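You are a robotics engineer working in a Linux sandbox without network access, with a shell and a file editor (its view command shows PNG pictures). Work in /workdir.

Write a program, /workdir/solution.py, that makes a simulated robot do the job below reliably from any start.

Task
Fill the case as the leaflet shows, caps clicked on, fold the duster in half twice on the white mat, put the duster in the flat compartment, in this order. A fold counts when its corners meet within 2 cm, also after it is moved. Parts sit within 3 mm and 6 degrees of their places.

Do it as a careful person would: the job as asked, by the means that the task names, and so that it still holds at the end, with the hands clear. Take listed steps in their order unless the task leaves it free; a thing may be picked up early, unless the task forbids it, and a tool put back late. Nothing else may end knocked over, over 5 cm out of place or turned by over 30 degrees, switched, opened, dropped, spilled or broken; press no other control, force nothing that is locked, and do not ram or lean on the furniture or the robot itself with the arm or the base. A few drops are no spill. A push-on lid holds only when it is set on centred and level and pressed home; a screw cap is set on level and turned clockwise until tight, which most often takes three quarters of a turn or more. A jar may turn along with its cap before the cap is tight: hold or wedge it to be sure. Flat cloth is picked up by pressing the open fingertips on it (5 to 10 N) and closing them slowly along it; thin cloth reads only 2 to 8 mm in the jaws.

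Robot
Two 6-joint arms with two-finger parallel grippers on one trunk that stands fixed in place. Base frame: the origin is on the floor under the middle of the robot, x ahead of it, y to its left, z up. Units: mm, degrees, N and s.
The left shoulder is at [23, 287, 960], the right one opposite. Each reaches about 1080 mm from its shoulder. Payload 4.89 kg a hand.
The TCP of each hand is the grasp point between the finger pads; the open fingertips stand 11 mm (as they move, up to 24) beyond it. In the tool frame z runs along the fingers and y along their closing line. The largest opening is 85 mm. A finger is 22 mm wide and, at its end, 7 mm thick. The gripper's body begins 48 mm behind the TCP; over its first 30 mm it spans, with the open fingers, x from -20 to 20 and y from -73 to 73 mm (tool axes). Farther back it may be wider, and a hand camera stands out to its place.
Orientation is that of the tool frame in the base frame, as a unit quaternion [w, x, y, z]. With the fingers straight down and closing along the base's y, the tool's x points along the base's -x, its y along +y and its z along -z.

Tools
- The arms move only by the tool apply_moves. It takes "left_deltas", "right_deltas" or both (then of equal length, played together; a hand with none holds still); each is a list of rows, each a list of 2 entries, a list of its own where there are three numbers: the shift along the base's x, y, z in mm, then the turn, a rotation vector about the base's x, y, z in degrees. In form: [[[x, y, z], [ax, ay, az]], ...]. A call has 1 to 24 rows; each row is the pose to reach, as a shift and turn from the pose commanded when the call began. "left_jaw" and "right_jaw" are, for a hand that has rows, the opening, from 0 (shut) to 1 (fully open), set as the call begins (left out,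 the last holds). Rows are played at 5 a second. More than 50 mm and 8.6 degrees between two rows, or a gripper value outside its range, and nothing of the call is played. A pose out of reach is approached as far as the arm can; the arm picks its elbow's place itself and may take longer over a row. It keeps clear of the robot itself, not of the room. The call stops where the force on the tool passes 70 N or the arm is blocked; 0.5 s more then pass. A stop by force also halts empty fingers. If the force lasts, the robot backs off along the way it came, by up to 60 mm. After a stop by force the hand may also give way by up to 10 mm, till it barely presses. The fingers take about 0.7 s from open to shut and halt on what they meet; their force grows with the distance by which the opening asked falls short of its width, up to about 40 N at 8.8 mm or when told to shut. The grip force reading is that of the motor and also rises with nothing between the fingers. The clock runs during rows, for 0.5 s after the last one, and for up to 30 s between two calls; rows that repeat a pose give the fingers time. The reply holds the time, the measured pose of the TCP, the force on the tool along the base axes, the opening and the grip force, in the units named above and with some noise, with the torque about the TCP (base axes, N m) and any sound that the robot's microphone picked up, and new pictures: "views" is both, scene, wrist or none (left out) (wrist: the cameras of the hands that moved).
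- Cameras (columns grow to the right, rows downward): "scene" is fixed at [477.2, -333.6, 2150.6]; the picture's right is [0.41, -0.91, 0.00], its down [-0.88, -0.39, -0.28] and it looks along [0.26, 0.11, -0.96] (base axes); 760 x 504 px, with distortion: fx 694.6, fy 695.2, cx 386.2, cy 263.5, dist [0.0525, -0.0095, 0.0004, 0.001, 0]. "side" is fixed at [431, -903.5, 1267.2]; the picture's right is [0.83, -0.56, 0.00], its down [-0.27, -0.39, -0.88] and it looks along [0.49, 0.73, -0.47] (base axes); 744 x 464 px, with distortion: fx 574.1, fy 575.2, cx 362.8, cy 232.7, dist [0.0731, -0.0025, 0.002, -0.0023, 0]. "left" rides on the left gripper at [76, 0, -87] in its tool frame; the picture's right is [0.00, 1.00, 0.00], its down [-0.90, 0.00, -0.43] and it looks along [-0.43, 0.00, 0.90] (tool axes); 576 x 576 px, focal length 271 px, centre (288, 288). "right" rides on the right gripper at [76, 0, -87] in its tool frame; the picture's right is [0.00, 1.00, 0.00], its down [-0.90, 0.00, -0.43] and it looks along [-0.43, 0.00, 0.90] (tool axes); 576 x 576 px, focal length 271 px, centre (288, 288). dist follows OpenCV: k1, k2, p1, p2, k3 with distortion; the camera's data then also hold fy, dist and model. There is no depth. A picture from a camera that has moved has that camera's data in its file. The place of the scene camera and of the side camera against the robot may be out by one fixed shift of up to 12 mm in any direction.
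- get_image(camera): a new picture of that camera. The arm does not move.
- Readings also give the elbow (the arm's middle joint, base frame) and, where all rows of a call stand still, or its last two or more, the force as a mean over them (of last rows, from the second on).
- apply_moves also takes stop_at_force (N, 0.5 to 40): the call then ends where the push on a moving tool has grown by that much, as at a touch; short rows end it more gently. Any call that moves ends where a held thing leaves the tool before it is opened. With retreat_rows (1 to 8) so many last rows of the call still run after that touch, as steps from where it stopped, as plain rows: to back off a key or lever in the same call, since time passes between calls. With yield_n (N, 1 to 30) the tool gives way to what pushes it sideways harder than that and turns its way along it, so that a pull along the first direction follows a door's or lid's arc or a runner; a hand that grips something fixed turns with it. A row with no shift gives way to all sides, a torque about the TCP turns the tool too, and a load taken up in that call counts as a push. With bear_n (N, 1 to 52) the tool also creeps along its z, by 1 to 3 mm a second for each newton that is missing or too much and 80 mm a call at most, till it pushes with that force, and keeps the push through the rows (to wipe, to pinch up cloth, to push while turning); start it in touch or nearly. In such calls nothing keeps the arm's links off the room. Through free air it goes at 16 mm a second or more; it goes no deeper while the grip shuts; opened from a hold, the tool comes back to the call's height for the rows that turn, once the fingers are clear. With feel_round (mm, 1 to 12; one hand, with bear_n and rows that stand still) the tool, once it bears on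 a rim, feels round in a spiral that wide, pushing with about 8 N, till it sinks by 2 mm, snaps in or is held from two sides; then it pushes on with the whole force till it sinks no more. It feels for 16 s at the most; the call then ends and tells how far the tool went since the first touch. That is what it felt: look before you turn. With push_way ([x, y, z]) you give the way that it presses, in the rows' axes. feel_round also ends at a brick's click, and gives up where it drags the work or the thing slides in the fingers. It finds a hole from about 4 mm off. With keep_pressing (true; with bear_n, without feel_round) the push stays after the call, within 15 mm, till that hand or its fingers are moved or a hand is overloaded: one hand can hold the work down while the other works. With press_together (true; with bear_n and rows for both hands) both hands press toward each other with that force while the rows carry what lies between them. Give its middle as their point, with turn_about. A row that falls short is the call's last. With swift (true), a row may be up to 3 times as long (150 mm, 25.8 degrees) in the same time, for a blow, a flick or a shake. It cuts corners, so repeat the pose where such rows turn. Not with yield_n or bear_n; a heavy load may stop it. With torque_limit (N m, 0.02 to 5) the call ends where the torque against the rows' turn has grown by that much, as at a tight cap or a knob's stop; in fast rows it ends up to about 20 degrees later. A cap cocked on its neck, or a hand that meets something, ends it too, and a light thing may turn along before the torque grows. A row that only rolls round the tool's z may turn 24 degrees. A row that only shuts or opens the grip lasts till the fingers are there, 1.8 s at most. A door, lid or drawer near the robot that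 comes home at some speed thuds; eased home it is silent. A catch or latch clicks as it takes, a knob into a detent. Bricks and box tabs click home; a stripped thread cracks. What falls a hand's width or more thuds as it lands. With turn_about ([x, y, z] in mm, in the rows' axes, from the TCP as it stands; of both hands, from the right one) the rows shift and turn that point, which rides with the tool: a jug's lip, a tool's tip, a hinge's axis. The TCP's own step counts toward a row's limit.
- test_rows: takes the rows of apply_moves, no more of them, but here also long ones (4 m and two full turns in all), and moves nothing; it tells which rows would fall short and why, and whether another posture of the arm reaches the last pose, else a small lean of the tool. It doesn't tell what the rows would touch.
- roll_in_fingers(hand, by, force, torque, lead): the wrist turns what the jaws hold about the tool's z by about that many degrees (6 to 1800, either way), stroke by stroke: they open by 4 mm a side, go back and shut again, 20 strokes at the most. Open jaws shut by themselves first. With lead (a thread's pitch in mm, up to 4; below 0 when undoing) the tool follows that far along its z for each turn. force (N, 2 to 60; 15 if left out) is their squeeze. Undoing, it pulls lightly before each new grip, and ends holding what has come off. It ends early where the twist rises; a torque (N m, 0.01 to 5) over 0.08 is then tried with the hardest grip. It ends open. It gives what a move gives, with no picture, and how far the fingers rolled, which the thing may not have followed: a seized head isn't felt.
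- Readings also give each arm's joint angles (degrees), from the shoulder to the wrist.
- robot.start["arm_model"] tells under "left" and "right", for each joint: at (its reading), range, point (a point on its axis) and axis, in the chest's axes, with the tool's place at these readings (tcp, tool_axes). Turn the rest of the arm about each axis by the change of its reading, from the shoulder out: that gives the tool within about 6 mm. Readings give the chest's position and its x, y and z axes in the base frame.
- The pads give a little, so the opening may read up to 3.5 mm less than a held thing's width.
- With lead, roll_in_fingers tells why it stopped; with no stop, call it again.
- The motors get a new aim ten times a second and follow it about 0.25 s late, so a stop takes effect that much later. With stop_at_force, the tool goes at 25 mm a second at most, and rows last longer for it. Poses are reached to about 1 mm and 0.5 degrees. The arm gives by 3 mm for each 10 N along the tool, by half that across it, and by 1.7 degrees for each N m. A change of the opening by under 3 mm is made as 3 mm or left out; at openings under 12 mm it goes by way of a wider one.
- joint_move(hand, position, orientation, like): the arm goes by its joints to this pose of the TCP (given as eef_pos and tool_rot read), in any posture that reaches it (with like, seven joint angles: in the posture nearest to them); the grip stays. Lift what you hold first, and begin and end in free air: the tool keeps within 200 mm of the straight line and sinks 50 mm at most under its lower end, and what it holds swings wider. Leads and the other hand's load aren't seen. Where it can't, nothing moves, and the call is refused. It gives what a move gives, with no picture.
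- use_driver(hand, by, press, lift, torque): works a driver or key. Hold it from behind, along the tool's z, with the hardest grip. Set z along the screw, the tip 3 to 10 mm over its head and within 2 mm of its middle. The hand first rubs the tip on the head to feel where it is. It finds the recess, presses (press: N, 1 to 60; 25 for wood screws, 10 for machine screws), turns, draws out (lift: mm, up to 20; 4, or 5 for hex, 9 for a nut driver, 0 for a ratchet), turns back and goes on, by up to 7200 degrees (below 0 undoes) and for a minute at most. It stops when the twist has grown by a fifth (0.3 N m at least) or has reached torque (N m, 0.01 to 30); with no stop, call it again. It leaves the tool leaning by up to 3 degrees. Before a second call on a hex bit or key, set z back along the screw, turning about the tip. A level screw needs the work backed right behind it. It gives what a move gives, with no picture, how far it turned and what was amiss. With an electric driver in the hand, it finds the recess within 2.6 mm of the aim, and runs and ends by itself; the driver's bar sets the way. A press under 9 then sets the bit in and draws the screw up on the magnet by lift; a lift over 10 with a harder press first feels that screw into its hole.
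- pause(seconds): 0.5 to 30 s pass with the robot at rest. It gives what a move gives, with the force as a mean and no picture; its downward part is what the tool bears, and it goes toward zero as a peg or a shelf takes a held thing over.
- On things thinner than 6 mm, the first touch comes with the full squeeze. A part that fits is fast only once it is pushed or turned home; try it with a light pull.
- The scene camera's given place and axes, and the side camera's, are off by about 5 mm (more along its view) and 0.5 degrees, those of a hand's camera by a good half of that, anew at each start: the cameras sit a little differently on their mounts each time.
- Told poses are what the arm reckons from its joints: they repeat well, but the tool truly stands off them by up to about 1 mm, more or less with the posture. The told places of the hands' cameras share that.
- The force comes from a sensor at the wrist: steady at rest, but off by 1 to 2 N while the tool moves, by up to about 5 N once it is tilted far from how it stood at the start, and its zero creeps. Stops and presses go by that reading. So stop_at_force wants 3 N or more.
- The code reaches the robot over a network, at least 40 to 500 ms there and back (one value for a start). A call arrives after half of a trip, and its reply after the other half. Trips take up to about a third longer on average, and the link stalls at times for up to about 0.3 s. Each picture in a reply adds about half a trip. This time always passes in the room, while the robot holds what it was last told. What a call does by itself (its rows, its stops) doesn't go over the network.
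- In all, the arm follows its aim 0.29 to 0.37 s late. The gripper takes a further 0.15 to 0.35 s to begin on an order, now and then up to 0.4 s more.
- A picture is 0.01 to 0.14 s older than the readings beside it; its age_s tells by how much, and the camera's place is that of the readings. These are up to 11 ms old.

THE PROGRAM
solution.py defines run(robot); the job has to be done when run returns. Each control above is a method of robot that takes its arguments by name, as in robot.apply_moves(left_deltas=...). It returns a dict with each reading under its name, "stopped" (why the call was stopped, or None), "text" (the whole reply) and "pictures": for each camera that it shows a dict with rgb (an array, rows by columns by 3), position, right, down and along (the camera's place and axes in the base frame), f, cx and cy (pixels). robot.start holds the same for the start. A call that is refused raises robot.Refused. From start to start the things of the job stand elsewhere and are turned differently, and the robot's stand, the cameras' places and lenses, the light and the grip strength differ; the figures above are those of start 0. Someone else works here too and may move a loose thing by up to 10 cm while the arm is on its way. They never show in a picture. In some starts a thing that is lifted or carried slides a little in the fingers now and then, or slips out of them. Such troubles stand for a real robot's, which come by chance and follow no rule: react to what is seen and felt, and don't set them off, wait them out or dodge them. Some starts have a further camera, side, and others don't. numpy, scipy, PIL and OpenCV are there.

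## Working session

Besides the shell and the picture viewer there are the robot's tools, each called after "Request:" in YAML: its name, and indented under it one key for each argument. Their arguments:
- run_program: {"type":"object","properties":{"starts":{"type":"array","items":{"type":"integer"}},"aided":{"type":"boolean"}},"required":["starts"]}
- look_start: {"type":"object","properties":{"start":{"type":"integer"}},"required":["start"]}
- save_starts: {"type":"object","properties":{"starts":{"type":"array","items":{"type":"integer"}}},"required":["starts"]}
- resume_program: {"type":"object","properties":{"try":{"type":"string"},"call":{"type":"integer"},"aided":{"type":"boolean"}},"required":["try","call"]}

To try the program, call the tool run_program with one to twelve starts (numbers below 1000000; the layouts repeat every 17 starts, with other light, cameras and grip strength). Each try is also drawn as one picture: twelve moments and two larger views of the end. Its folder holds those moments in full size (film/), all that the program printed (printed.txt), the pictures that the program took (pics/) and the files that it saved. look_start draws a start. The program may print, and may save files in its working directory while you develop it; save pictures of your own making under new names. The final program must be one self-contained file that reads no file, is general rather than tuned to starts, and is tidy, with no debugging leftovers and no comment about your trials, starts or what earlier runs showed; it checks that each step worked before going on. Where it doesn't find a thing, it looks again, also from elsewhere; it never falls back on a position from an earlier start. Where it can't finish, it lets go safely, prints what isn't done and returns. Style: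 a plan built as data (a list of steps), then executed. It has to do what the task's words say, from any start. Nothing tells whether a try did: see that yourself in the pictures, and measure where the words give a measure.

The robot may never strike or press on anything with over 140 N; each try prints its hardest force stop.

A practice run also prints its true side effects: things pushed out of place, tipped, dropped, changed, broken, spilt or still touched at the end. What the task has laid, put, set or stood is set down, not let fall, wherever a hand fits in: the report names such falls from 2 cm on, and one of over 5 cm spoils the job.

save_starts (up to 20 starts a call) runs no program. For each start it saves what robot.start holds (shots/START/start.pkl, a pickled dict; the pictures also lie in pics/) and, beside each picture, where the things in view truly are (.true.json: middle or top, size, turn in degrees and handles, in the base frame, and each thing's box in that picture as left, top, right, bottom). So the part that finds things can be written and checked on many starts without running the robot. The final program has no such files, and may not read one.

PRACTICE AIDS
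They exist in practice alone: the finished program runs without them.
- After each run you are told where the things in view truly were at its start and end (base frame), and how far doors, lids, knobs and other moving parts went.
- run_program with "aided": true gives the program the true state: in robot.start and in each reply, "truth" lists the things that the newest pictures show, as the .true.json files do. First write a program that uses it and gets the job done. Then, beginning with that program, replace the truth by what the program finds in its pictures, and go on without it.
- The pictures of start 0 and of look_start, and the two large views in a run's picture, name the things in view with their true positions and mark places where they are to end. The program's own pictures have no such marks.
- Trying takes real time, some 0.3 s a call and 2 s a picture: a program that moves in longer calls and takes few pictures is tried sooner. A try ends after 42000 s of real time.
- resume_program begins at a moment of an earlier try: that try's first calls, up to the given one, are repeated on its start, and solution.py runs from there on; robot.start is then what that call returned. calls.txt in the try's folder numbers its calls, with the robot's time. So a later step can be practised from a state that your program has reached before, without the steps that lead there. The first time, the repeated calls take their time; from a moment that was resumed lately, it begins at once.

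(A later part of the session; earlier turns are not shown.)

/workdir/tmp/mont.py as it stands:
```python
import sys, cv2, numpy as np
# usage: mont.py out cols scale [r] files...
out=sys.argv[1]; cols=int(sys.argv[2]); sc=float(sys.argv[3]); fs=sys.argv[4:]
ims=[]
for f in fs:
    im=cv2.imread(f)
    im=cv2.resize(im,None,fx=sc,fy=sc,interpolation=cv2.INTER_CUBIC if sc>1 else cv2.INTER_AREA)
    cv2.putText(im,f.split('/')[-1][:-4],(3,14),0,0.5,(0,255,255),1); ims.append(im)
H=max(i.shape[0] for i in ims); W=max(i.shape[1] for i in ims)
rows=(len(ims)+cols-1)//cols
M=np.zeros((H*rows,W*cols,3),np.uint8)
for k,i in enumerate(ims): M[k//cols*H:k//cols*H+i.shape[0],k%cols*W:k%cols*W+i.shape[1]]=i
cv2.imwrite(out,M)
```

```bash
cd /workdir && cat exp/dev.py exp/lib1.py exp/x_mid.py exp/x_rel.py; cat tmp/show.py; ls runs tmp
```

```text
# ================================================================ dev hooks (not part of the final program)
import time, pickle, os, traceback, sys
np.set_printoptions(suppress=True)
T0=time.time(); DEV={'n':0,'truth':None,'img':0}
def P(*a):
    with open('log.txt','a') as f: print(*a,file=f)
def thing(name):
    r=[t for t in (DEV['truth'] or []) if t['name']==name]
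    return r[0] if r else None
def true_corners():
    d=thing('duster'); return None if d is None else np.array(d['own_corners'])
_init=Rig.__init__
def _rinit(s,robot):
    if 'arm_model' not in robot.start:
        st=pickle.load(open('/workdir/shots/1/start.pkl','rb')); robot.start['arm_model']=st['arm_model']
    DEV['truth']=robot.start.get('truth'); _init(s,robot)
Rig.__init__=_rinit
_call=Rig.call
def _c(s,control,**a):
    r=_call(s,control,**a); DEV['n']+=1
    if r.get('truth'): DEV['truth']=r['truth']
    fr=[f.name for f in traceback.extract_stack()[:-1] if f.name not in('move','go','shift','stay','travel','view','run','<module>','follow','_c','wrapped','_run_module_as_main','_run_code','snap')][-2:]
    hs=[h for h in HANDS if h+'_deltas' in a or a.get('hand')==h]
    ex=[l for l in r['text'].split('\n') if not l.startswith(('left_','right_','chest','t:','left joints','right joints')) and l.strip() and control!='get_image']
    d=thing('duster') if DEV.get('cloth') else None
    P('#%d t=%.0f r=%.0f'%(DEV['n'],s.reading['t'],time.time()-T0),'/'.join(fr),control if control!='apply_moves' else '',*['%s%s F%s g%.1f/%.0f'%(h[0],s.position(h),s.force(h).round(0).astype(int),s.gap(h),s.reading[h+'_gripper_force']) for h in hs],
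      '' if d is None else ('%s '%str(np.array(d['own_corners']).astype(int).tolist()).replace(' ','') if DEV['cloth']>1 or control=='get_image' else '')+'%.2f z%d'%(d['lies_open'],d['top_z']),' | '.join(ex).replace('stopped in row','STOP').replace('; the commanded pose','#').split('#')[0].replace('the force on the tool changed by as much as was asked','force')[:500])
    return r
Rig.call=_c
NAMES={'red eyepiece':'red eyepiece','yellow eyepiece':'yellow eyepiece','blue eyepiece':'blue eyepiece','brass extender tube':'tube','lens fluid bottle':'bottle','orange dust blower':'blower','white eye cap':'white cap','green tube cap':'green cap','teal bottle cap':'teal cap'}
def tr(name): return [(t['centre'],t['tilt']) for t in (DEV['truth'] or []) if NAMES.get(t['name'])==name]
def spy(owner,name,after=None):
    f=owner[name] if isinstance(owner,dict) else getattr(owner,name)
    def wrapped(*a,**k):
        if after is None: P('=====',name,[x for x in a[1:] if isinstance(x,(str,int,float))])
        r=f(*a,**k)
        if after: P('  >>',name,after(r,*a))
        return r
    if isinstance(owner,dict): owner[name]=wrapped
    else: setattr(owner,name,wrapped)
spy(Bench,'seat'); spy(Bench,'cap'); spy(Bench,'survey'); spy(Bench,'put_back'); spy(Bench,'press')
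spy(Bench,'plan_hold',lambda r,*a:np.round(r))
spy(Bench,'lower',lambda r,*a:round(r,1))
spy(Bench,'shows',lambda r,s,n,*a:(r,tr(n)))
spy(Bench,'follow_case',lambda r,s:(s.case.middle.round(1),round(s.case.yaw,2)))
spy(Bench,'notice',lambda r,s,v:(len(r),len(s.loose),sum(s.left.values()),'WRONG' if DEV['truth'] and any(tr(n) and min(norm(np.array(c[:2])-p) for c,_ in tr(n))>10 for n,p in s.loose) else '',' '.join('%s%s'%(n[:3]+n[-3:],p.round().astype(int).tolist()) for n,p in s.loose)))
spy(globals(),'fit_part',lambda r,v,n,f:(n,r.round(1),(r-f[:2]).round(1),min([(np.array(c[:2])-r).round(1).tolist() for c,_ in tr(n)],key=norm,default=None)))
spy(globals(),'fit_mount',lambda r,s,*a:(r[0].round(2),r[1].round(1),round(r[2],2),[len(d) for _,d in s]))
if 'Outline' in globals():
    _oi=Outline.__init__
    def _o(s,plan,*a,**k):
        name='o%03d'%DEV['n']; C=true_corners()
        im=np.clip(plan.rgb[:,:,::-1]*(215/np.percentile(plan.rgb,97)),0,255).astype(np.uint8).copy()
        pickle.dump(dict(rgb=plan.rgb.astype(np.uint8),seen=plan.seen,origin=plan.origin,scale=plan.scale,true=C),open(name+'.pkl','wb'))
        try: _oi(s,plan,*a,**k)
        except Trouble: cv2.imwrite(name+'.png',im); raise
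        cv2.polylines(im,[plan.cell(s.points).round().astype(np.int32)],True,(0,255,0),1)
        if C is not None:
            for i,c in enumerate(C): cv2.circle(im,tuple(plan.cell(c).round().astype(int).tolist()),4,(0,0,255),-1 if c[2]<747 else 1)
        im=np.ascontiguousarray(im.transpose(1,0,2)[::-1,::-1]); H,W=im.shape[:2]
        def near(t): return '' if C is None else '*%d'%np.linalg.norm(C[:,:2]-t.place,axis=1).argmin() if np.linalg.norm(C[:,:2]-t.place,axis=1).min()<9 else ''
        for t in s.tips:
            x,y=plan.cell(t.place)
            if t.score>0.04: cv2.putText(im,'%d'%(100*t.score),(int(W-y),int(H-x)),0,0.7,(255,120,0),2)
        cv2.putText(im,'cover %.2f %s'%(s.cover,'' if s.whole else 'cut'),(200,90),0,0.9,(0,255,255),2)
        cv2.imwrite(name+'.png',im[60:-60,20:-80]); P('OUTLINE',name,'cover %.3f'%s.cover,'whole',s.whole,'tips',' '.join('%s%s:%.2f'%(t.place.round().astype(int).tolist(),near(t),t.score) for t in s.tips if t.score>0.08 or near(t)),'edges',[round(e[0],2) for e in s.edges()])
    Outline.__init__=_o
    for _n in ('trail','drape','open_by_edge','open_from_corner'): spy(Duster,_n)
def cloth_setup(robot):
    rig=Rig(robot); DEV['cloth']=1; b=Bench(rig)
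    c=thing('eyepiece case'); m=thing('white mat')
    if c is None or m is None:
        rig.call('get_image',camera='scene'); c=thing('eyepiece case'); m=thing('white mat')
    b.case=Case(c['centre'][:2],c['yaw']+90)
    b.tops={n:BED+KINDS[n].height+3 for n in HOLES}
    d=Duster(rig,b); d.mat=np.array(m['top'][:2])
    return rig,b,d
def variant():
    q=open('/workdir/exp/queue').read().strip().split('\n'); open('/workdir/exp/queue','w').write('\n'.join(q[1:])); P('VARIANT',q[0]); return eval('dict(%s)'%q[0])
def corners_now():
    C=true_corners()[:,:2]; m=C.mean(0); o=sorted(range(4),key=lambda i:bearing(C[i]-m))
    return C[o],o   # NR, FR, FL, NL
def rolled(out,angle): return Rotation.from_rotvec(at(heading(bearing(out)+90),0)*angle,degrees=True)
def xpinch(d,grips,g,force,floor=0,roll=0):
    rig=d.rig
    poses={h:d.grip_pose(h,*gr)[1:] for h,gr in grips.items()}
    poses={h:(p,rolled(-grips[h][1],roll)*r) for h,(p,r) in poses.items()}
    rig.travel({h:(p+UP*30,r) for h,(p,r) in poses.items()},830,jaw=g)
    rig.move({h:[(p+UP*(0.5+floor),r)] for h,(p,r) in poses.items()},step=22)
    rig.stay(grips,bear_n=force,push_way=DOWN,dwell=2); rig.stay(grips,bear_n=force,push_way=DOWN,dwell=1,jaw=0)
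    if not d.holds(grips): raise Trouble('empty')
def dist(i,j): C=true_corners(); return (C[i]-C[j]).round().astype(int).tolist()
def pose(tips,yaw,out,tilt):
    r=rolled(out,tilt)*tool(yaw); return tips-r.apply(UP)*TIP,r
def run(robot):
    try: run1(robot)
    except Trouble as e: P('TROUBLE',e)
def spread4():
    C=true_corners(); return max(norm(a-b) for a,b in itertools.combinations(C,2)), max(norm((a-b)[:2]) for a,b in itertools.combinations(C,2))
def lay(d,ends,way,drop,low,drag,step=30):
    rig=d.rig; yaws={h:d.yaw(h) for h in ends}
    d.carry({h:[(at(d.tips(h),d.floor+drop+15),yaws[h])] for h in ends},step=step,dwell=2)
    d.carry({h:[(at(e-way*(drop+drag+20),d.floor+drop+15),yaws[h])] for h,e in ends.items()},step=step,dwell=2)
    d.carry({h:[(at(e-way*(drop+drag),d.floor+drop+low),yaws[h]),(at(e-way*drag,d.floor+low),yaws[h]),(at(e,d.floor+low),yaws[h])] for h,e in ends.items()},step=step)

def scoop(d,h,edge,n,D,g,thick,force,steps=5):
    """inner finger D inside the edge stays put"""
    rig=d.rig; inner=edge+n*D
    _,p,r=d.grip_pose(h,inner-n*g/2,n)
    def ps(gap,z):
        rr=rolled(-n,np.degrees(np.arctan(thick/(max(gap,14)+7))))*r
        return at(inner-n*gap/2,z)-rr.apply(UP)*fingertips(max(gap,0)),rr
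    def load():
        F=rig.force(h); M=np.array(rig.reading[h+'_torque'])-np.cross(rig.rotation(h).apply(UP)*TIP,F)
        return vec(M@at(heading(bearing(n)+90),0)*0+(np.array(rig.reading[h+'_torque'])*1000-np.cross(rig.rotation(h).apply(UP)*TIP,F))@at(heading(bearing(n)+90),0),F[2])
    rig.travel({h:ps(g,d.floor+30)},830,jaw=g)
    rig.go(h,*ps(g,d.floor+thick+3),step=22,dwell=2); t0=load()
    def share(gap): l=load()-t0; return l[0]/max(l[1],1)/(gap/2+3.5)
    for i in range(3):
        p,rr=ps(g,0)
        rig.move({h:[(at(p,rig.position(h)[2]),rr)]},bear_n=force,push_way=DOWN,dwell=2); s=share(g); P('  outer share %.2f t %.2f'%(s,thick))
        if abs(s)<0.35: break
        thick-=0.9*s
    for gap in list(np.linspace(g,12,steps)[1:])+[0]:
        p,rr=ps(gap,0)
        rig.move({h:[(at(p,rig.position(h)[2]),rr)]},bear_n=force,push_way=DOWN,jaw=gap,dwell=1); P('  outer share %.2f'%share(gap),rig.force(h))
    if not d.holds([h]): raise Trouble('empty')
def fold2(d,G,o):
    rig=d.rig
    Q=Outline(Plan(rig.view(LEFT),d.mat,340,744)).corners()
    C=true_corners()[o,:2]; n=-unit(C[0]+C[1]-C[2]-C[3]); e=heading(bearing(n)-90)
    edge=Q[1]+(Q[0]-Q[1])*G('at',0.4); D=G('D',36); back=(C[0]+C[1])/2-edge; back=back@e
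    scoop(d,LEFT,edge,n,D,G('g',44),G('t',1.3),G('F',10))
    p0=d.tips(LEFT)[:2]; y0=d.yaw(LEFT); tilt=G('tilt',0); low=G('low',8); top=G('top',85)
    for part in (((0.03,0.2),(0.2,0.75),(0.45,1)),((0.7,0.8),(0.9,0.35),(1,0))):
        B=true_corners()[o,:2]; T=(B[2]+B[3])/2-e*back-n*G('short',32)
        rig.move({LEFT:[pose(at(p0+(T-p0)*f,d.floor+low*f+z*top),y0,n,tilt*f) for f,z in part]},step=30)
    rig.stay([LEFT],jaw=24,dwell=1)
    rig.move({LEFT:[pose(at(T+n*s,d.floor+G('sz',6)),y0,n,tilt) for s in (2,G('sweep',55))]},step=12)
    rig.shift([LEFT],UP*50,step=30)
    P('FOLD2',dist(o[2],o[3]),dist(o[1],o[0]),dist(o[2],o[1]),dist(o[3],o[0]),spread4())
    rig.travel({LEFT:rig.viewpoint(LEFT,at(d.mat+(-20,50),742),220,0),RIGHT:PARKED[RIGHT]},850)
def drag(d,b,G):
    rig=d.rig
    Q=Outline(Plan(rig.view(LEFT),d.mat,340,746)).corners(); P(Q.round().tolist())
    edge=Q[0]+(Q[1]-Q[0])*G('at3',0.5); n=unit(Q.mean(0)-(Q[0]+Q[1])/2); D=G('D3',34)
    scoop(d,LEFT,edge,n,D,44,G('t3',2.6),10)
    home=b.case.place(COMPARTMENT); way=heading(b.case.yaw-90); H=G('H',45)
    y=d.yaw(LEFT); end=home+way*(67-G('end',24)); y2=y+wrap(bearing(-way)-bearing(n))
    d.carry({LEFT:[(at(d.tips(LEFT)[:2]-n*10,742+15),y),(at(home-way*150,742+H),y2)]},step=20); rig.view(LEFT)
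    d.carry({LEFT:[(at(end-way*35,742+H),y2),(at(end,745+10),y2)]},step=20)
    P('HELD',spread4()); rig.view(LEFT)
    rig.stay([LEFT],jaw=14,dwell=1)
    d.carry({LEFT:[(at(end+way*G('sweep3',28),745+9),y2)]},step=12)
    rig.shift([LEFT],UP*50,step=30)
    P('MOVED',spread4(),b.case.local(true_corners()).round().tolist())
    rig.travel({LEFT:rig.viewpoint(LEFT,at(home,742),220,0)},850); rig.view(LEFT)
def run1(robot):
    V=variant(); G=V.get
    rig,b,d=cloth_setup(robot); b.tops={}; DEV['cloth']=2
    C,o=corners_now()
    n=unit(C[1]+C[2]-C[0]-C[3]); mids={LEFT:(C[2]+C[3])/2,RIGHT:(C[0]+C[1])/2}; e=unit(mids[LEFT]-mids[RIGHT]); g=G('g',44)
    inb=G('inb',20); spots={LEFT:mids[LEFT]-e*inb,RIGHT:mids[RIGHT]+e*inb}
    xpinch(d,{h:(s,n) for h,s in spots.items()},g,G('F',8))
    w=G('way',-1); span=norm(spots[LEFT]-spots[RIGHT])
    ends={h:d.mat+(w*G('end',85),s*span/2) for h,s in ((LEFT,1),(RIGHT,-1))}
    lay(d,ends,vec(w,0),135-g/2,G('low',6),G('drag',20))
    P('HELD',dist(o[2],o[3]),dist(o[1],o[0]))
    rig.stay(HANDS,jaw=24,dwell=1); rig.shift(HANDS,UP*50,step=30)
    P('FOLD1',dist(o[2],o[3]),dist(o[1],o[0]))
    rig.travel({RIGHT:(at(d.mat+(-60,-400),970),tool(0)),LEFT:rig.viewpoint(LEFT,at(d.mat-(20,0),742),280,0)},850)
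    Q=Outline(Plan(rig.view(LEFT),d.mat,340,744)).corners(); P(Q.round().tolist())
    C=true_corners()[o,:2]; n=unit(C[2]+C[3]-C[0]-C[1]); g=G('g2',44)
    spot=Q.mean(0)+n*((C.mean(0)-Q.mean(0))@n)
    xpinch(d,{LEFT:(spot,n)},g,G('F2',8),1)
    lay(d,{LEFT:d.mat+(0,-75)},vec(0,-1),135-g/2,G('low2',8),G('drag2',20))
    P('HELD2',spread4())
    rig.stay([LEFT],jaw=24,dwell=1); rig.shift([LEFT],UP*50,step=30)
    P('FOLD2',dist(o[2],o[3]),dist(o[1],o[0]),dist(o[2],o[1]),dist(o[3],o[0]),spread4())
    rig.travel({LEFT:rig.viewpoint(LEFT,at(d.mat-(20,0),742),220,0)},850); rig.view(LEFT)
def shape():
    C=true_corners(); return 'sides',[round(norm((C[i]-C[i-1])[:2])) for i in range(4)],'diag',[round(norm((C[i]-C[i+2])[:2])/1.4142) for i in range(2)],'z',C[:,2].tolist()
def run1(robot):
    V=variant(); G=V.get
    rig,b,d=cloth_setup(robot); b.tops={}; DEV['cloth']=2
    way=G('way',-1); span=G('span',245); drop=250; mid=d.mat+(way*113-10,0)
    yaws={h:d.yaw(h)+(0 if way<0 else -s*90) for h,s in ((LEFT,1),(RIGHT,-1))}
    outs={LEFT:heading(90-45*way),RIGHT:heading(-90+45*way)}; S={LEFT:1,RIGHT:-1}
    def pt(h,x,z): return (vec(mid[0]+x,mid[1]+S[h]*span/2,742+z),yaws[h])
    d.carry({h:[pt(h,-way*(drop-5),drop+25)] for h in HANDS},dwell=2)
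    d.carry({h:[pt(h,-way*(drop-17),drop),pt(h,-way*G('drag',10),G('low',4)),pt(h,0,G('low',4))] for h in HANDS},step=34)
    P('HELD',*shape())
    if G('mode')=='reverse':
        rig.stay(HANDS,bear_n=4,push_way=DOWN,dwell=1); last=0
        for gap in (14,28,42):
            rig.move({h:[(rig.position(h)+at(outs[h]*(gap-last)/2,0),None)] for h in HANDS},bear_n=4,push_way=DOWN,jaw=gap,dwell=1); last=gap
    else:
        rig.stay(HANDS,jaw=G('open',24),dwell=1)
        if G('sweep'): rig.move({h:[(at(rig.position(h)[:2]+outs[h]*s,742+TIP+G('sz',2)),None) for s in (2,G('sweep'))] for h in HANDS},step=12)
    rig.shift(HANDS,UP*50,step=30)
    P('LAID',*shape())
    rig.travel({RIGHT:(at(d.mat+(-60,-400),970),tool(0)),LEFT:rig.viewpoint(LEFT,at(d.mat+(20,0),742),340,0)},850); rig.view(LEFT)
import sys,re,glob,os,cv2,numpy as np
N=int(os.environ.get('N',1)); PAT=os.environ.get('PAT','.'); fs=[]
for r in sys.argv[1:]:
  for d in sorted(glob.glob('/workdir/runs/%s*'%r)):
    print('==',d.split('/')[-1]); last=None
    for l in open(d+'/log.txt'):
        l=l.rstrip()
        if l.startswith('#'):
            l=re.sub(r' r=\d+| F\[[-0-9 ]+\]' if not os.environ.get('F') else r' r=\d+','',l); l=re.sub(r'(\d{3})\.\d?',r'\1',l); l=re.sub(r'run1/?','',l); l=re.sub(r' +',' ',l)
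            m=re.search(r'\[\[.*\]\]',l)
            if m:
                if m.group()==last: l=l.replace(last,'"')
                last=m.group()
        if re.search(PAT,l): print(l[:220])
    if N: fs+=sorted(glob.glob(d+'/pics/*_%s.png'%os.environ.get('CAM','left')))[-N:]
if fs:
    ims=[cv2.resize(cv2.imread(f)[20:400,60:516],None,fx=1.0,fy=1.0,interpolation=cv2.INTER_CUBIC) for f in fs]
    while len(ims)>3 and len(ims)%3: ims.append(ims[0]*0)
    cv2.imwrite('/workdir/tmp/m.png',np.vstack([np.hstack(ims[i:i+3]) for i in range(0,len(ims),3)]))
runs:
002_start1
003_start1
004_start12
004_start2
004_start4
004_start7
005_start2
005_start4
005_start7
006_start2
007_start14
007_start2
007_start7
008_start0
008_start1
008_start14
009_start17
009_start3
009_start31
010_start3
011_start14
011_start2
011_start7
012_start7
013_start7
014_start7
015_start7
016_start7
017_start7
018_start7
019_start7
020_start7
021_start7
022_start7
023_start7
024_start7
025_start7
026_start7
027_start7
028_start7
029_start7

tmp:
a.png
b.png
cams.py
fake.py
fake_cloth.py
geo.py
lib.py
m.png
m0.png
m12.png
m6.png
mont.py
montage.py
mounts.pkl
reach.py
show.py
t1.py
t10.py
t11.py
t2.py
t20.py
t21.py
t22.py
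t23.py
t3.py
t4.py
t5.py
t6.py
t7.py
t8.py
t9.py
tips.py
```

```bash
cd /workdir && ls runs/011_start14 runs/011_start2 runs/011_start7; for r in 011_start14 011_start2 011_start7; do echo == $r; grep -v '^#' runs/$r/log.txt | cut -c1-260; done; python3 tmp/mont.py tmp/m.png 4 0.6 runs/011_start14/o*.png runs/011_start2/o*.png runs/011_start7/o*.png; ls shots/1 shots/1/pics; cat shots/1/pics/*scene.true.json | head -c 3000
```

```text
runs/011_start14:
calls.txt
film
film.png
log.txt
o003.pkl
o003.png
o012.pkl
o012.png
o021.pkl
o021.png
pics
printed.txt
solution.py

runs/011_start2:
calls.txt
film
film.png
log.txt
o003.pkl
o003.png
o012.pkl
o012.png
o022.pkl
o022.png
o033.pkl
o033.png
pics
printed.txt
solution.py

runs/011_start7:
calls.txt
film
film.png
log.txt
o003.pkl
o003.png
o012.pkl
o012.png
o022.pkl
o022.png
o035.pkl
o035.png
pics
printed.txt
solution.py
== 011_start14
OUTLINE o003 cover 0.200 whole True tips [889, 178]*2:0.56 [769, 380]:0.24 [769, 248]*3:0.30 edges []
OUTLINE o012 cover 0.206 whole True tips [896, 176]*2:0.46 [768, 378]:0.36 [769, 243]*3:0.60 edges []
OUTLINE o021 cover 0.222 whole True tips [895, 175]*2:0.62 [768, 378]:0.33 [752, 241]*3:1.00 edges []
== 011_start2
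OUTLINE o003 cover 0.221 whole True tips [770, 163]*2:0.56 [762, 195]*3:0.01 [686, 388]:0.51 edges []
OUTLINE o012 cover 0.227 whole True tips [709, 142]:0.09 [770, 163]*2:0.30 [782, 201]*3:0.80 [683, 384]:0.49 edges []
===== trail []
===== open_from_corner []
OUTLINE o022 cover 0.573 whole False tips [616, 238]*0:1.00 [798, 169]*1:0.17 edges [np.float64(0.23)]
OUTLINE o033 cover 0.575 whole True tips [799, 165]*1:0.24 [618, 239]*0:0.79 edges []
== 011_start7
OUTLINE o003 cover 0.195 whole True tips [664, 174]*2:0.47 edges []
OUTLINE o012 cover 0.202 whole True tips [670, 172]*2:0.70 [599, 374]*0:0.03 edges []
===== trail []
===== open_from_corner []
OUTLINE o022 cover 0.466 whole True tips [559, 288]*1:1.00 [646, 166]*0:1.00 edges []
===== drape [-1, 225.0, 250.0]
OUTLINE o035 cover 0.948 whole True tips [795, 137]*0:1.00 [803, 399]:1.00 [538, 418]*2:0.05 [545, 168]*1:0.01 edges [np.float64(1.0), np.float64(0.23)]
shots/1:
pics
start.pkl

shots/1/pics:
000_left.json
000_left.png
000_left.true.json
000_right.json
000_right.png
000_right.true.json
000_scene.json
000_scene.png
000_scene.true.json
000_side.json
000_side.png
000_side.true.json
{"time_s": 0.0, "things": [{"name": "eyepiece case", "centre": [679.0, -10.0, 752.0], "size": [198.0, 324.0, 24.0], "yaw": -88.0, "tilt": 0, "foot_top_z": [740.0, 764.0], "box": [319, 182, 500, 352]}, {"name": "red eyepiece", "centre": [665.0, -167.0, 771.0], "size": [37.0, 37.0, 62.0], "yaw": -5.0, "tilt": 0, "foot_top_z": [740.0, 802.0], "box": [453, 203, 472, 223]}, {"name": "yellow eyepiece", "centre": [810.0, -174.0, 771.0], "size": [37.0, 37.0, 62.0], "yaw": 110.0, "tilt": 0, "foot_top_z": [740.0, 802.0], "box": [403, 155, 420, 177]}, {"name": "blue eyepiece", "centre": [635.0, -371.0, 771.0], "size": [37.0, 37.0, 62.0], "yaw": -83.0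, "tilt": 0, "foot_top_z": [740.0, 802.0], "box": [525, 137, 547, 154]}, {"name": "brass extender tube", "centre": [597.0, -161.0, 779.0], "size": [39.0, 39.0, 78.0], "yaw": 17.0, "tilt": 0, "foot_top_z": [740.0, 818.0], "box": [475, 223, 498, 245]}, {"name": "lens fluid bottle", "centre": [556.0, -246.0, 780.0], "size": [26.0, 26.0, 80.0], "yaw": -95.0, "tilt": 0, "foot_top_z": [740.0, 820.0], "box": [521, 211, 536, 226]}, {"name": "orange dust blower", "centre": [814.0, -251.0, 791.0], "size": [45.0, 45.0, 102.0], "yaw": -73.0, "tilt": 0, "foot_top_z": [740.0, 842.0], "box": [423, 124, 445, 148]}, {"name": "white eye cap", "centre": [802.0, -395.0, 747.0], "size": [38.0, 38.0, 14.0], "yaw": -50.0, "tilt": 0, "foot_top_z": [740.0, 754.0], "box": [471, 84, 489, 103]}, {"name": "white eye cap", "centre": [620.0, -291.0, 747.0], "size": [38.0, 38.0, 14.0], "yaw": -146.0, "tilt": 0, "foot_top_z": [740.0, 754.0], "box": [505, 175, 524, 193]}, {"name": "white eye cap", "centre": [533.0, -339.0, 747.0], "size": [38.0, 38.0, 14.0], "yaw": -59.0, "tilt": 0, "foot_top_z": [740.0, 754.0], "box": [557, 196, 569, 202]}, {"name": "green tube cap", "centre": [714.0, -262.0, 747.0], "size": [45.0, 45.0, 14.0], "yaw": -122.0, "tilt": 0, "foot_top_z": [740.0, 754.0], "box": [461, 155, 483, 178]}, {"name": "teal bottle cap", "centre": [738.0, -369.0, 747.0], "size": [22.0, 22.0, 14.0], "yaw": -68.0, "tilt": 0, "foot_top_z": [740.0, 754.0], "box": [490, 116, 501, 127]}, {"name": "duster", "centre": [609.0, 322.0, 758.0], "corners": [[703.0, 233.0, 743.0], [597.0, 414.0, 759.0], [557.0, 375.0, 765.0], [645.0, 203.0, 754.0]], "top_z": 795.0, "own_corners": [[568.0, 380.0, 743.0], [611.0, 316.0, 743.0], [703.0, 233.0, 743.0], [585.0, 268.0, 743.0]], "lies_open": 0.19, "box": [313, 348, 358, 451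]}, {"name": "white mat", "top": [690.0, 300.0, 742.0], "size": [336.0, 336.0], "yaw": -90.0}, {"name": "flat compartment", "top": [613.0, -13.0, 745.0], "size": [188.0, 182.0], "yaw": -88.0}]}
```

View /workdir/tmp/m.png

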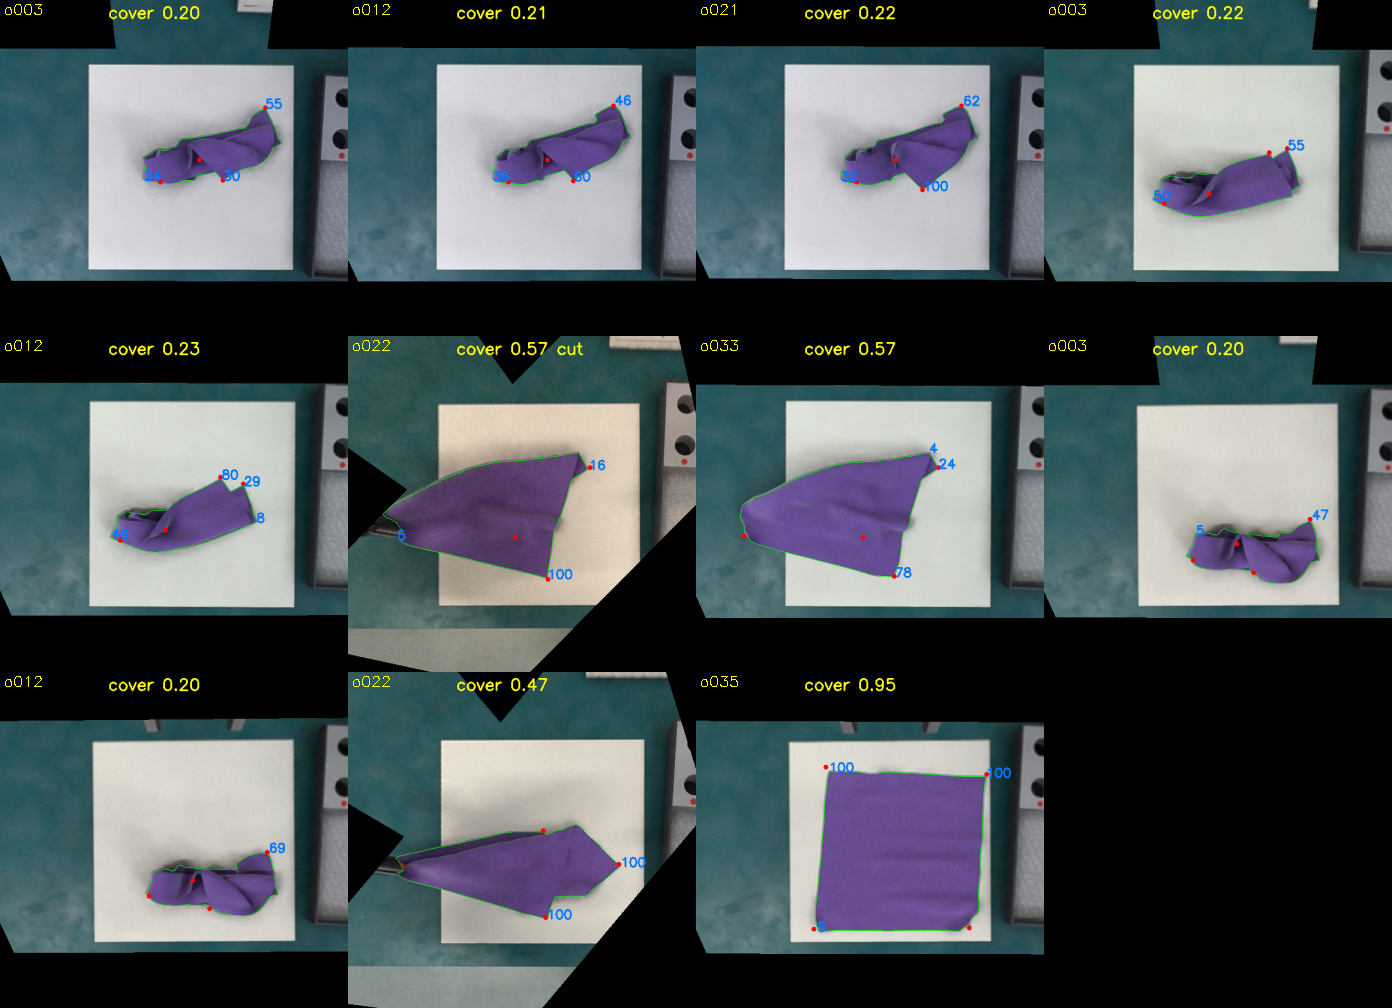

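```bash
cd /workdir && ls runs/023_start7/pics runs/026_start7/pics runs/021_start7/pics; N=0 PAT='FOLD|HELD|MOVED|VARIANT|share' python3 tmp/show.py 021 023 026; python3 - <<'E'
import cv2,glob,numpy as np
fs=[sorted(glob.glob('runs/021_start7/pics/*left.png'))[-2],sorted(glob.glob('runs/023_start7/pics/*left.png'))[-1]]+sorted(glob.glob('runs/026_start7/pics/*left.png'))[-4:]
print(fs)
ims=[cv2.resize(cv2.imread(f)[60:400,110:470],None,fx=1.4,fy=1.4,interpolation=cv2.INTER_CUBIC) for f in fs]
cv2.imwrite('tmp/m.png',np.vstack([np.hstack(ims[:3]),np.hstack(ims[3:6])]))
E
```

```text
runs/021_start7/pics:
049_left.json
049_left.png
064_left.json
064_left.png
077_left.json
077_left.png

runs/023_start7/pics:
066_left.json
066_left.png
067_left.json
067_left.png
081_left.json
081_left.png
087_left.json
087_left.png

runs/026_start7/pics:
066_left.json
066_left.png
067_left.json
067_left.png
086_left.json
086_left.png
098_left.json
098_left.png
100_left.json
100_left.png
106_left.json
106_left.png
== 021_start7
VARIANT way=-1
HELD [2, -6, -2] [0, -12, 9]
FOLD1 [2, -6, -2] [0, -11, 9]
HELD2 (183.7090090333079, 183.5755975068582)
FOLD2 [81, -74, -7] [110, 58, -1] [-4, 49, -1] [25, 181, 5] (182.7867610085588, 182.7183625145541)
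== 023_start7
VARIANT D=36
FOLD2 [-1, -2, -2] [0, -10, 8] [-4, 8, -4] [-3, 0, 6] (12.806248474865697, 10.44030650891055)
== 026_start7
VARIANT D=36
  outer share 0.04 t 1.30
  outer share 0.07 [-2.5 -3.2 10.7]
  outer share 0.06 [ 1.5 -4.3 10.3]
  outer share 0.16 [ 2.2 -1.8 12.6]
  outer share -1.35 [ 1.8 -0.9 11. ]
  outer share -4.03 [ 4.1 -3.6 10.6]
FOLD2 [3, -9, -4] [17, 7, 0] [5, -20, -3] [19, -4, 1] (25.729360660537214, 25.553864678361276)
  outer share 0.11 t 2.60
  outer share 0.76 [ 0.9 -6.9 10.5]
  outer share 0.97 [ 1.  -9.1 10.9]
  outer share 0.74 [-0.1 -8.  11.3]
  outer share 0.83 [-2.5 -1.8 11.2]
  outer share -2.65 [-1.9 -4.8 11. ]
HELD (17.349351572897472, 17.08800749063506)
MOVED (28.635642126552707, 28.635642126552707) [[-9.0, 60.0], [-6.0, 35.0], [-1.0, 63.0], [2.0, 47.0]]
['runs/021_start7/pics/064_left.png', 'runs/023_start7/pics/087_left.png', 'runs/026_start7/pics/086_left.png', 'runs/026_start7/pics/098_left.png', 'runs/026_start7/pics/100_left.png', 'runs/026_start7/pics/106_left.png']
```

View /workdir/tmp/m.png

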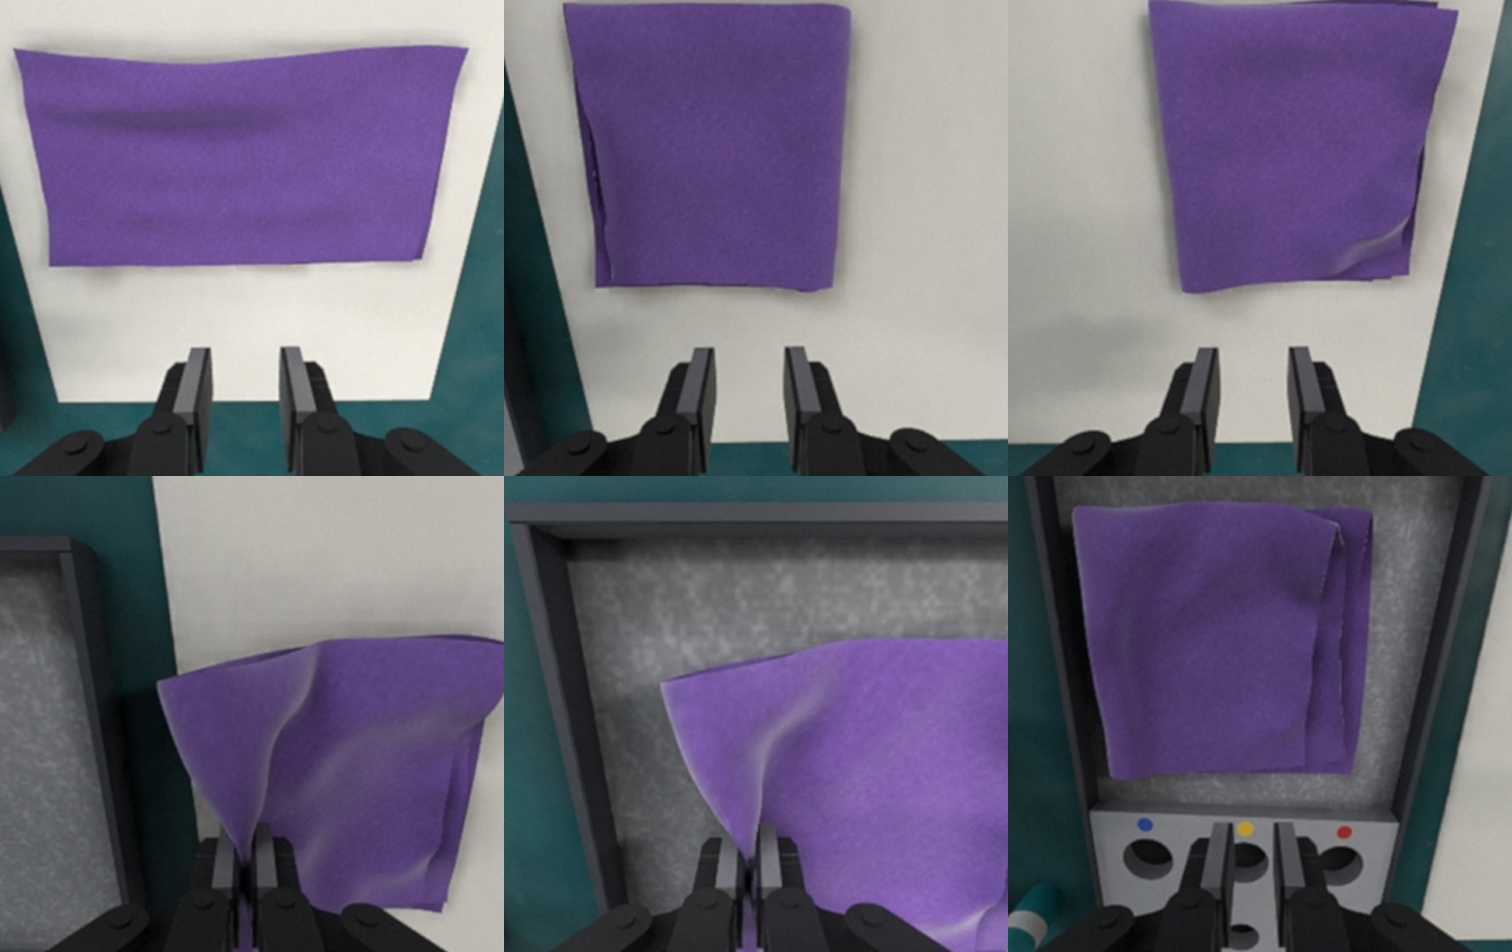

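```bash
cd /workdir && N=0 PAT='^#' python3 tmp/show.py 021 | head -20 | cut -c1-200; N=0 PAT='^#' python3 tmp/show.py 023 | tail -9| cut -c1-200; N=0 PAT='^#' python3 tmp/show.py 026 | cut -c1-200
```

```text
== 021_start7
#1 t=82 xpinch l[676 393 796] g44.9/0 r[671 169 796] g43.9/0 [[799,135,744],[543,164,743],[541,423,743],[811,403,743]] 0.95 z755
#2 t=84 xpinch l[675 393 766 ] g44.9/0 r[671 169 765] g43.9/1 " 0.95 z755
#3 t=86 xpinch l[675 393 764] g45.1/1 r[671 169 765 ] g43.9/1 " 0.95 z755
#4 t=92 xpinch l[675 393 766] g1.9/37 r[669 170 767 ] g1.9/38 [[787,134,744],[549,160,743],[556,424,743],[794,409,743]] 0.87 z756
#5 t=94 lay/carry l[676 392 890] g1.9/38 r[670 169 889] g1.7/38 [[689,140,745],[680,158,747],[673,416,745],[683,406,743]] 0.10 z879
#6 t=96 lay/carry l[757 411 894] g1.9/38 r[754 186 894] g1.7/38 [[782,162,750],[769,178,752],[758,435,750],[769,425,747]] 0.09 z884
#7 t=99 lay/carry l[605 412 771] g1.9/38 r[605 188 771] g1.9/38 [[724,161,765],[724,173,756],[725,434,750],[727,428,748]] 0.48 z765
#8 t=100 l[604 412 771] g24.0/0 r[605 188 771] g23.5/0 [[724,162,764],[724,173,756],[725,434,750],[727,428,748]] 0.48 z764
#9 t=102 l[604 411 822] g24.0/0 r[605 188 821] g24.0/0 [[724,162,764],[724,173,755],[725,434,750],[727,428,748]] 0.49 z764
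#10 t=106 l[717 301 932] g24.0/0 r[ 629 -100 970 ] g24.0/0 " 0.49 z764
#11 t=106 get_image " 0.49 z764
#12 t=108 xpinch l[660 299 796] g43.9/0 " 0.49 z764
#13 t=109 xpinch l[661 300 767] g43.9/0 " 0.49 z764
#14 t=110 xpinch l[661 300 764] g43.9/0 [[724,162,764],[724,173,755],[724,434,750],[727,428,748]] 0.49 z764
#15 t=116 xpinch l[661 299 766] g1.9/14 [[733,180,758],[724,173,756],[724,434,751],[728,415,743]] 0.45 z773
#16 t=119 lay/carry l[660 299 890] g1.9/14 [[731,292,745],[708,180,757],[695,428,750],[720,306,745]] 0.29 z880
#17 t=120 lay/carry l[690 378 894] g1.9/14 [[760,321,771],[649,247,757],[695,428,750],[746,393,747]] 0.24 z884
#18 t=123 lay/carry l[690 224 774] g1.9/13 [[755,297,744],[646,238,743],[670,420,750],[751,346,743]] 0.31 z778
#19 t=125 l[690 225 774 ] g24.0/0 [[756,297,744],[646,239,745],[671,420,750],[752,346,743]] 0.31 z778
#9 t=120 scoop l[668 395 766] g7.7/22 [[724,162,764],[724,173,755],[711,420,760],[717,414,762]] 0.44 z766
#10 t=122 l[668 303 850] g4.1/9 [[724,162,764],[724,172,755],[713,330,828],[714,304,854]] 0.29 z854
#11 t=124 l[667 198 774] g4.1/10 [[725,161,764],[724,172,755],[716,224,753],[711,187,781]] 0.25 z784
#12 t=124 get_image " 0.25 z784
#13 t=126 l[667 199 773] g24.0/0 [[724,162,764],[724,171,754],[718,207,771],[718,171,762]] 0.25 z779
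#14 t=128 l[667 144 772 ] g24.0/0 [[726,159,758],[726,169,750],[723,169,756],[722,167,754]] 0.25 z760
#15 t=130 l[667 144 822] g24.0/0 " 0.25 z760
#16 t=132 l[723 249 874] g24.0/0 " 0.25 z760
#17 t=132 get_image " 0.25 z760
== 026_start7
#1 t=106 fold2 get_image [[724,162,764],[724,173,755],[725,434,750],[727,428,748]] 0.49 z764
#2 t=108 fold2/scoop l[677 172 794] g43.9/0 " 0.49 z764
#3 t=110 fold2/scoop l[677 172 768] g43.9/0 " 0.49 z764
#4 t=111 fold2/scoop l[677 173 763] g44.4/2 " 0.49 z764
#5 t=113 fold2/scoop l[678 175 764] g37.2/2 [[726,161,763],[725,171,753],[725,434,750],[727,428,748]] 0.49 z763
#6 t=114 fold2/scoop l[678 180 765] g28.8/2 [[721,163,764],[723,174,757],[724,434,750],[727,428,748]] 0.48 z764
#7 t=116 fold2/scoop l[678 185 766] g18.7/0 [[721,166,769],[719,177,762],[724,434,750],[727,428,748]] 0.47 z769
#8 t=118 fold2/scoop l[677 188 766] g9.1/3 [[715,171,773],[715,182,766],[724,434,750],[727,428,748]] 0.46 z773
#9 t=119 fold2/scoop l[677 192 766] g2.4/38 [[727,187,758],[719,197,760],[724,434,750],[727,428,748]] 0.45 z766
#10 t=122 fold2 l[677 287 849] g1.9/38 [[726,291,835],[712,308,830],[724,434,750],[728,424,745]] 0.34 z849
#11 t=124 fold2 l[679 396 775] g1.9/38 [[728,394,764],[716,410,751],[724,434,750],[728,425,745]] 0.26 z774
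#12 t=126 fold2 l[679 396 774] g24.0/0 [[728,417,765],[718,412,751],[724,434,750],[728,424,745]] 0.26 z771
#13 t=128 fold2 l[680 452 772 ] g24.0/0 [[722,445,746],[731,436,753],[725,435,748],[728,425,745]] 0.27 z767
#14 t=129 fold2 l[680 452 822] g24.0/0 [[723,445,748],[706,438,748],[725,434,749],[728,425,745]] 0.26 z773
#15 t=134 fold2 l[722 351 873] g24.0/0 r[ 300 -679 1080] g24.0/0 " 0.26 z773
#16 t=134 drag get_image " 0.26 z773
#17 t=135 drag/scoop l[660 316 794] g43.9/0 " 0.26 z773
#18 t=137 drag/scoop l[660 315 769] g43.9/0 " 0.26 z773
#19 t=138 drag/scoop l[660 316 764] g44.9/1 [[723,446,748],[706,438,748],[725,434,749],[728,425,745]] 0.26 z773
#20 t=139 drag/scoop l[660 317 765] g37.9/4 [[723,446,748],[709,437,749],[725,434,749],[728,425,745]] 0.26 z771
#21 t=141 drag/scoop l[660 322 766] g29.3/5 [[723,446,748],[722,438,752],[725,435,749],[728,425,745]] 0.26 z762
#22 t=143 drag/scoop l[659 327 766] g20.4/4 [[723,446,748],[722,438,753],[725,435,749],[728,425,745]] 0.25 z763
#23 t=145 drag/scoop l[659 332 766] g16.1/1 [[722,449,743],[720,441,751],[726,435,748],[727,428,747]] 0.24 z766
#24 t=146 drag/scoop l[659 334 767 ] g7.7/24 [[722,449,744],[719,439,751],[726,435,748],[727,428,747]] 0.23 z767
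#25 t=149 drag/carry l[650 153 806 ] g3.6/9 [[714,253,747],[712,241,749],[720,251,749],[721,236,744]] 0.21 z807
#26 t=149 drag get_image [[714,253,747],[712,240,749],[720,250,749],[721,236,744]] 0.21 z807
#27 t=153 drag/carry l[641 -41.6 779] g4.1/10 [[708,68,750],[708,53,752],[713,68,751],[714,52,747]] 0.23 z780
#28 t=153 drag get_image " 0.23 z780
#29 t=154 drag l[641 -41.5 779] g13.9/0 [[708,69,750],[708,54,752],[713,68,751],[714,52,747]] 0.24 z780
#30 t=155 drag/carry l[639 -69.7 777] g13.9/1 [[703,59,749],[702,36,752],[711,62,752],[713,46,747]] 0.26 z779
#31 t=157 drag l[639 -70.3 827] g13.9/0 [[703,58,748],[705,33,752],[711,61,752],[713,45,747]] 0.26 z777
#32 t=159 drag l[696 1.6 874] g13.9/0 " 0.26 z777
#33 t=159 drag get_image " 0.26 z777
```

```bash
cd /workdir && N=0 PAT='.' python3 tmp/show.py 027 029 | cut -c1-200; cat runs/011_start7/log.txt | sed -n '14,45p' | cut -c1-170
```

```text
== 027_start7
VARIANT mode='reverse'
#1 t=64 carry l[ 811 422 1041] g1.7/38 r[ 803 171 1038] g1.9/8 [[833,143,790],[811,179,1007],[813,425,1017],[835,406,777]] 0.15 z1027
#2 t=67 carry l[566 422 769 ] g1.7/38 r[566 176 769] g1.9/8 [[809,146,744],[561,174,742],[568,425,744],[821,411,743]] 0.96 z754
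HELD sides [265, 250, 251, 253] diag [261, 249] z [744.0, 742.0, 744.0, 743.0]
#3 t=68 l[566 422 767] g1.7/38 r[566 177 767] g1.9/8 [[809,146,744],[560,173,742],[568,425,743],[820,411,743]] 0.96 z753
#4 t=70 l[562 428 767] g13.7/0 r[562 171 767] g13.9/0 [[809,146,744],[554,166,742],[554,431,743],[819,412,743]] 0.97 z751
#5 t=71 l[558 432 766] g27.6/1 r[557 166 766] g28.1/0 [[809,146,744],[552,165,743],[552,432,743],[819,412,743]] 0.97 z750
#6 t=73 l[553 437 765] g42.0/0 r[552 161 765] g42.0/0 [[809,146,744],[552,165,743],[550,434,743],[819,412,743]] 0.97 z751
#7 t=75 l[552 436 815] g42.0/0 r[553 160 814] g42.0/0 [[809,146,744],[551,165,743],[550,433,746],[819,412,743]] 0.97 z752
LAID sides [266, 259, 268, 270] diag [273, 258] z [744.0, 743.0, 746.0, 743.0]
#8 t=80 l[750 300 992] g42.0/0 r[629 -99.6 970] g42.0/0 " 0.97 z752
#9 t=80 get_image " 0.97 z752
== 029_start7
VARIANT mode='sweep',sweep=45
#1 t=64 carry l[ 811 422 1041] g1.7/38 r[ 803 171 1038] g1.9/8 [[833,143,790],[811,179,1007],[813,425,1017],[835,406,777]] 0.15 z1027
#2 t=67 carry l[567 422 769] g1.7/38 r[566 177 769] g1.9/8 [[809,146,744],[560,174,742],[568,425,744],[821,411,743]] 0.96 z754
HELD sides [265, 251, 251, 253] diag [261, 249] z [744.0, 742.0, 744.0, 743.0]
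#3 t=69 l[567 422 769] g23.5/0 r[567 175 770] g24.0/0 [[809,146,744],[555,169,743],[559,431,746],[820,412,743]] 0.96 z755
#4 t=71 l[535 454 768] g23.5/0 r[535 144 767] g24.0/0 [[796,126,744],[533,152,742],[534,413,743],[803,397,743]] 0.99 z750
#5 t=72 l[536 454 818] g23.5/0 r[535 144 817] g24.0/0 [[794,124,744],[532,149,743],[532,411,743],[802,395,743]] 0.98 z752
LAID sides [271, 263, 262, 270] diag [275, 258] z [744.0, 743.0, 743.0, 743.0]
#6 t=78 l[750 299 992] g23.5/0 r[ 630 -100 970] g24.0/0 " 0.98 z752
#7 t=78 get_image " 0.98 z752
OUTLINE o012 cover 0.202 whole True tips [670, 172]*2:0.70 [599, 374]*0:0.03 edges []
#13 t=23 r=65 spread/pinch  l[662.  176.6 811. ] F[0 0 0] g28.8/0 0.21 
#14 t=24 r=67 spread/pinch  l[662.2 176.8 767.7] F[0 0 0] g28.8/0 0.21 
#15 t=26 r=73 spread/pinch  l[662.5 176.7 766.1] F[-1  1 11] g29.3/1 0.21 
#16 t=28 r=83 spread/pinch  l[661.1 177.5 766.3] F[-4  2  7] g1.7/38 0.20 
#17 t=29 r=90 spread/pinch  l[662.1 176.7 776.6] F[0 0 0] g1.7/38 0.21 
===== trail []
#18 t=33 r=116 trail/carry  l[ 654.   178.5 1031.3] F[0 0 0] g1.7/38 0.16 
#19 t=36 r=144 trail/carry  l[ 644.9  180.1 1166. ] F[0 0 0] g1.7/38 0.11 
#20 t=41 r=174 trail/carry  l[644.9 525.  782.2] F[0 0 0] g1.7/38 0.46 
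===== open_from_corner []
#21 t=43 r=196 open_from_corner/look  r[651.6 280.7 996.4] F[0 0 0] g85.2/0 0.46 
#22 t=43 r=199 open_from_corner/look get_image [[649,168,743],[560,290,743],[646,528,757],[705,294,743]] 0.46 
OUTLINE o022 cover 0.466 whole True tips [559, 288]*1:1.00 [646, 166]*0:1.00 edges []
#23 t=47 r=232 open_from_corner/pinch  r[575.3 297.2 810.9] F[0 0 0] g30.0/0 0.46 
#24 t=48 r=245 open_from_corner/pinch  r[575.7 297.6 767.6] F[0 0 1] g30.0/0 0.46 
#25 t=49 r=260 open_from_corner/pinch  r[575.8 297.5 766.3] F[-2  0 11] g30.5/1 0.46 
#26 t=55 r=323 open_from_corner/pinch  r[577.2 297.9 767.1] F[ 2  1 10] g1.9/9 0.46 
#27 t=56 r=334 open_from_corner/pinch  r[575.7 297.1 774.5] F[0 0 0] g1.9/9 0.46 
===== drape [-1, 225.0, 250.0]
#28 t=60 r=365 drape/carry  l[ 804.3  398.  1041.1] F[0 0 0] g1.7/37 r[ 794.9  177.4 1037.8] F[0 0 0] g1.9/8 0.19 
#29 t=62 r=378 drape/carry  l[ 803.6  412.4 1041.3] F[ 0 -3  0] g1.7/38 r[ 795.3  161.5 1038.6] F[0 3 0] g1.9/8 0.16 STOP 1 (left hand): force
#30 t=66 r=408 drape/carry  l[559.8 408.7 779.8] F[0 0 0] g1.7/38 r[560.4 169.8 780.4] F[0 0 0] g1.9/8 0.93 
#31 t=68 r=420 spread/let_go  l[559.8 408.7 779.9] F[0 0 0] g31.7/0 r[560.5 169.8 780.4] F[0 0 1] g31.9/0 0.95 
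#32 t=69 r=424 spread/let_go  l[558.9 408.5 840. ] F[0 0 0] g31.7/0 r[560.5 169.5 840.5] F[0 0 0] g31.9/0 0.95 
#33 t=74 r=433 park  r[ 629.8 -100.   972.2] F[0 0 0] g31.9/0 0.95 
#34 t=79 r=445 look  l[ 725.5  299.5 1042.9] F[0 0 0] g31.7/0 0.95 
#35 t=79 r=447 look get_image [[799,135,744],[543,164,743],[541,423,743],[811,403,743]] 0.95 
OUTLINE o035 cover 0.948 whole True tips [795, 137]*0:1.00 [803, 399]:1.00 [538, 418]*2:0.05 [545, 168]*1:0.01 edges [np.float64(1.0), np.float64(0.23)]
```

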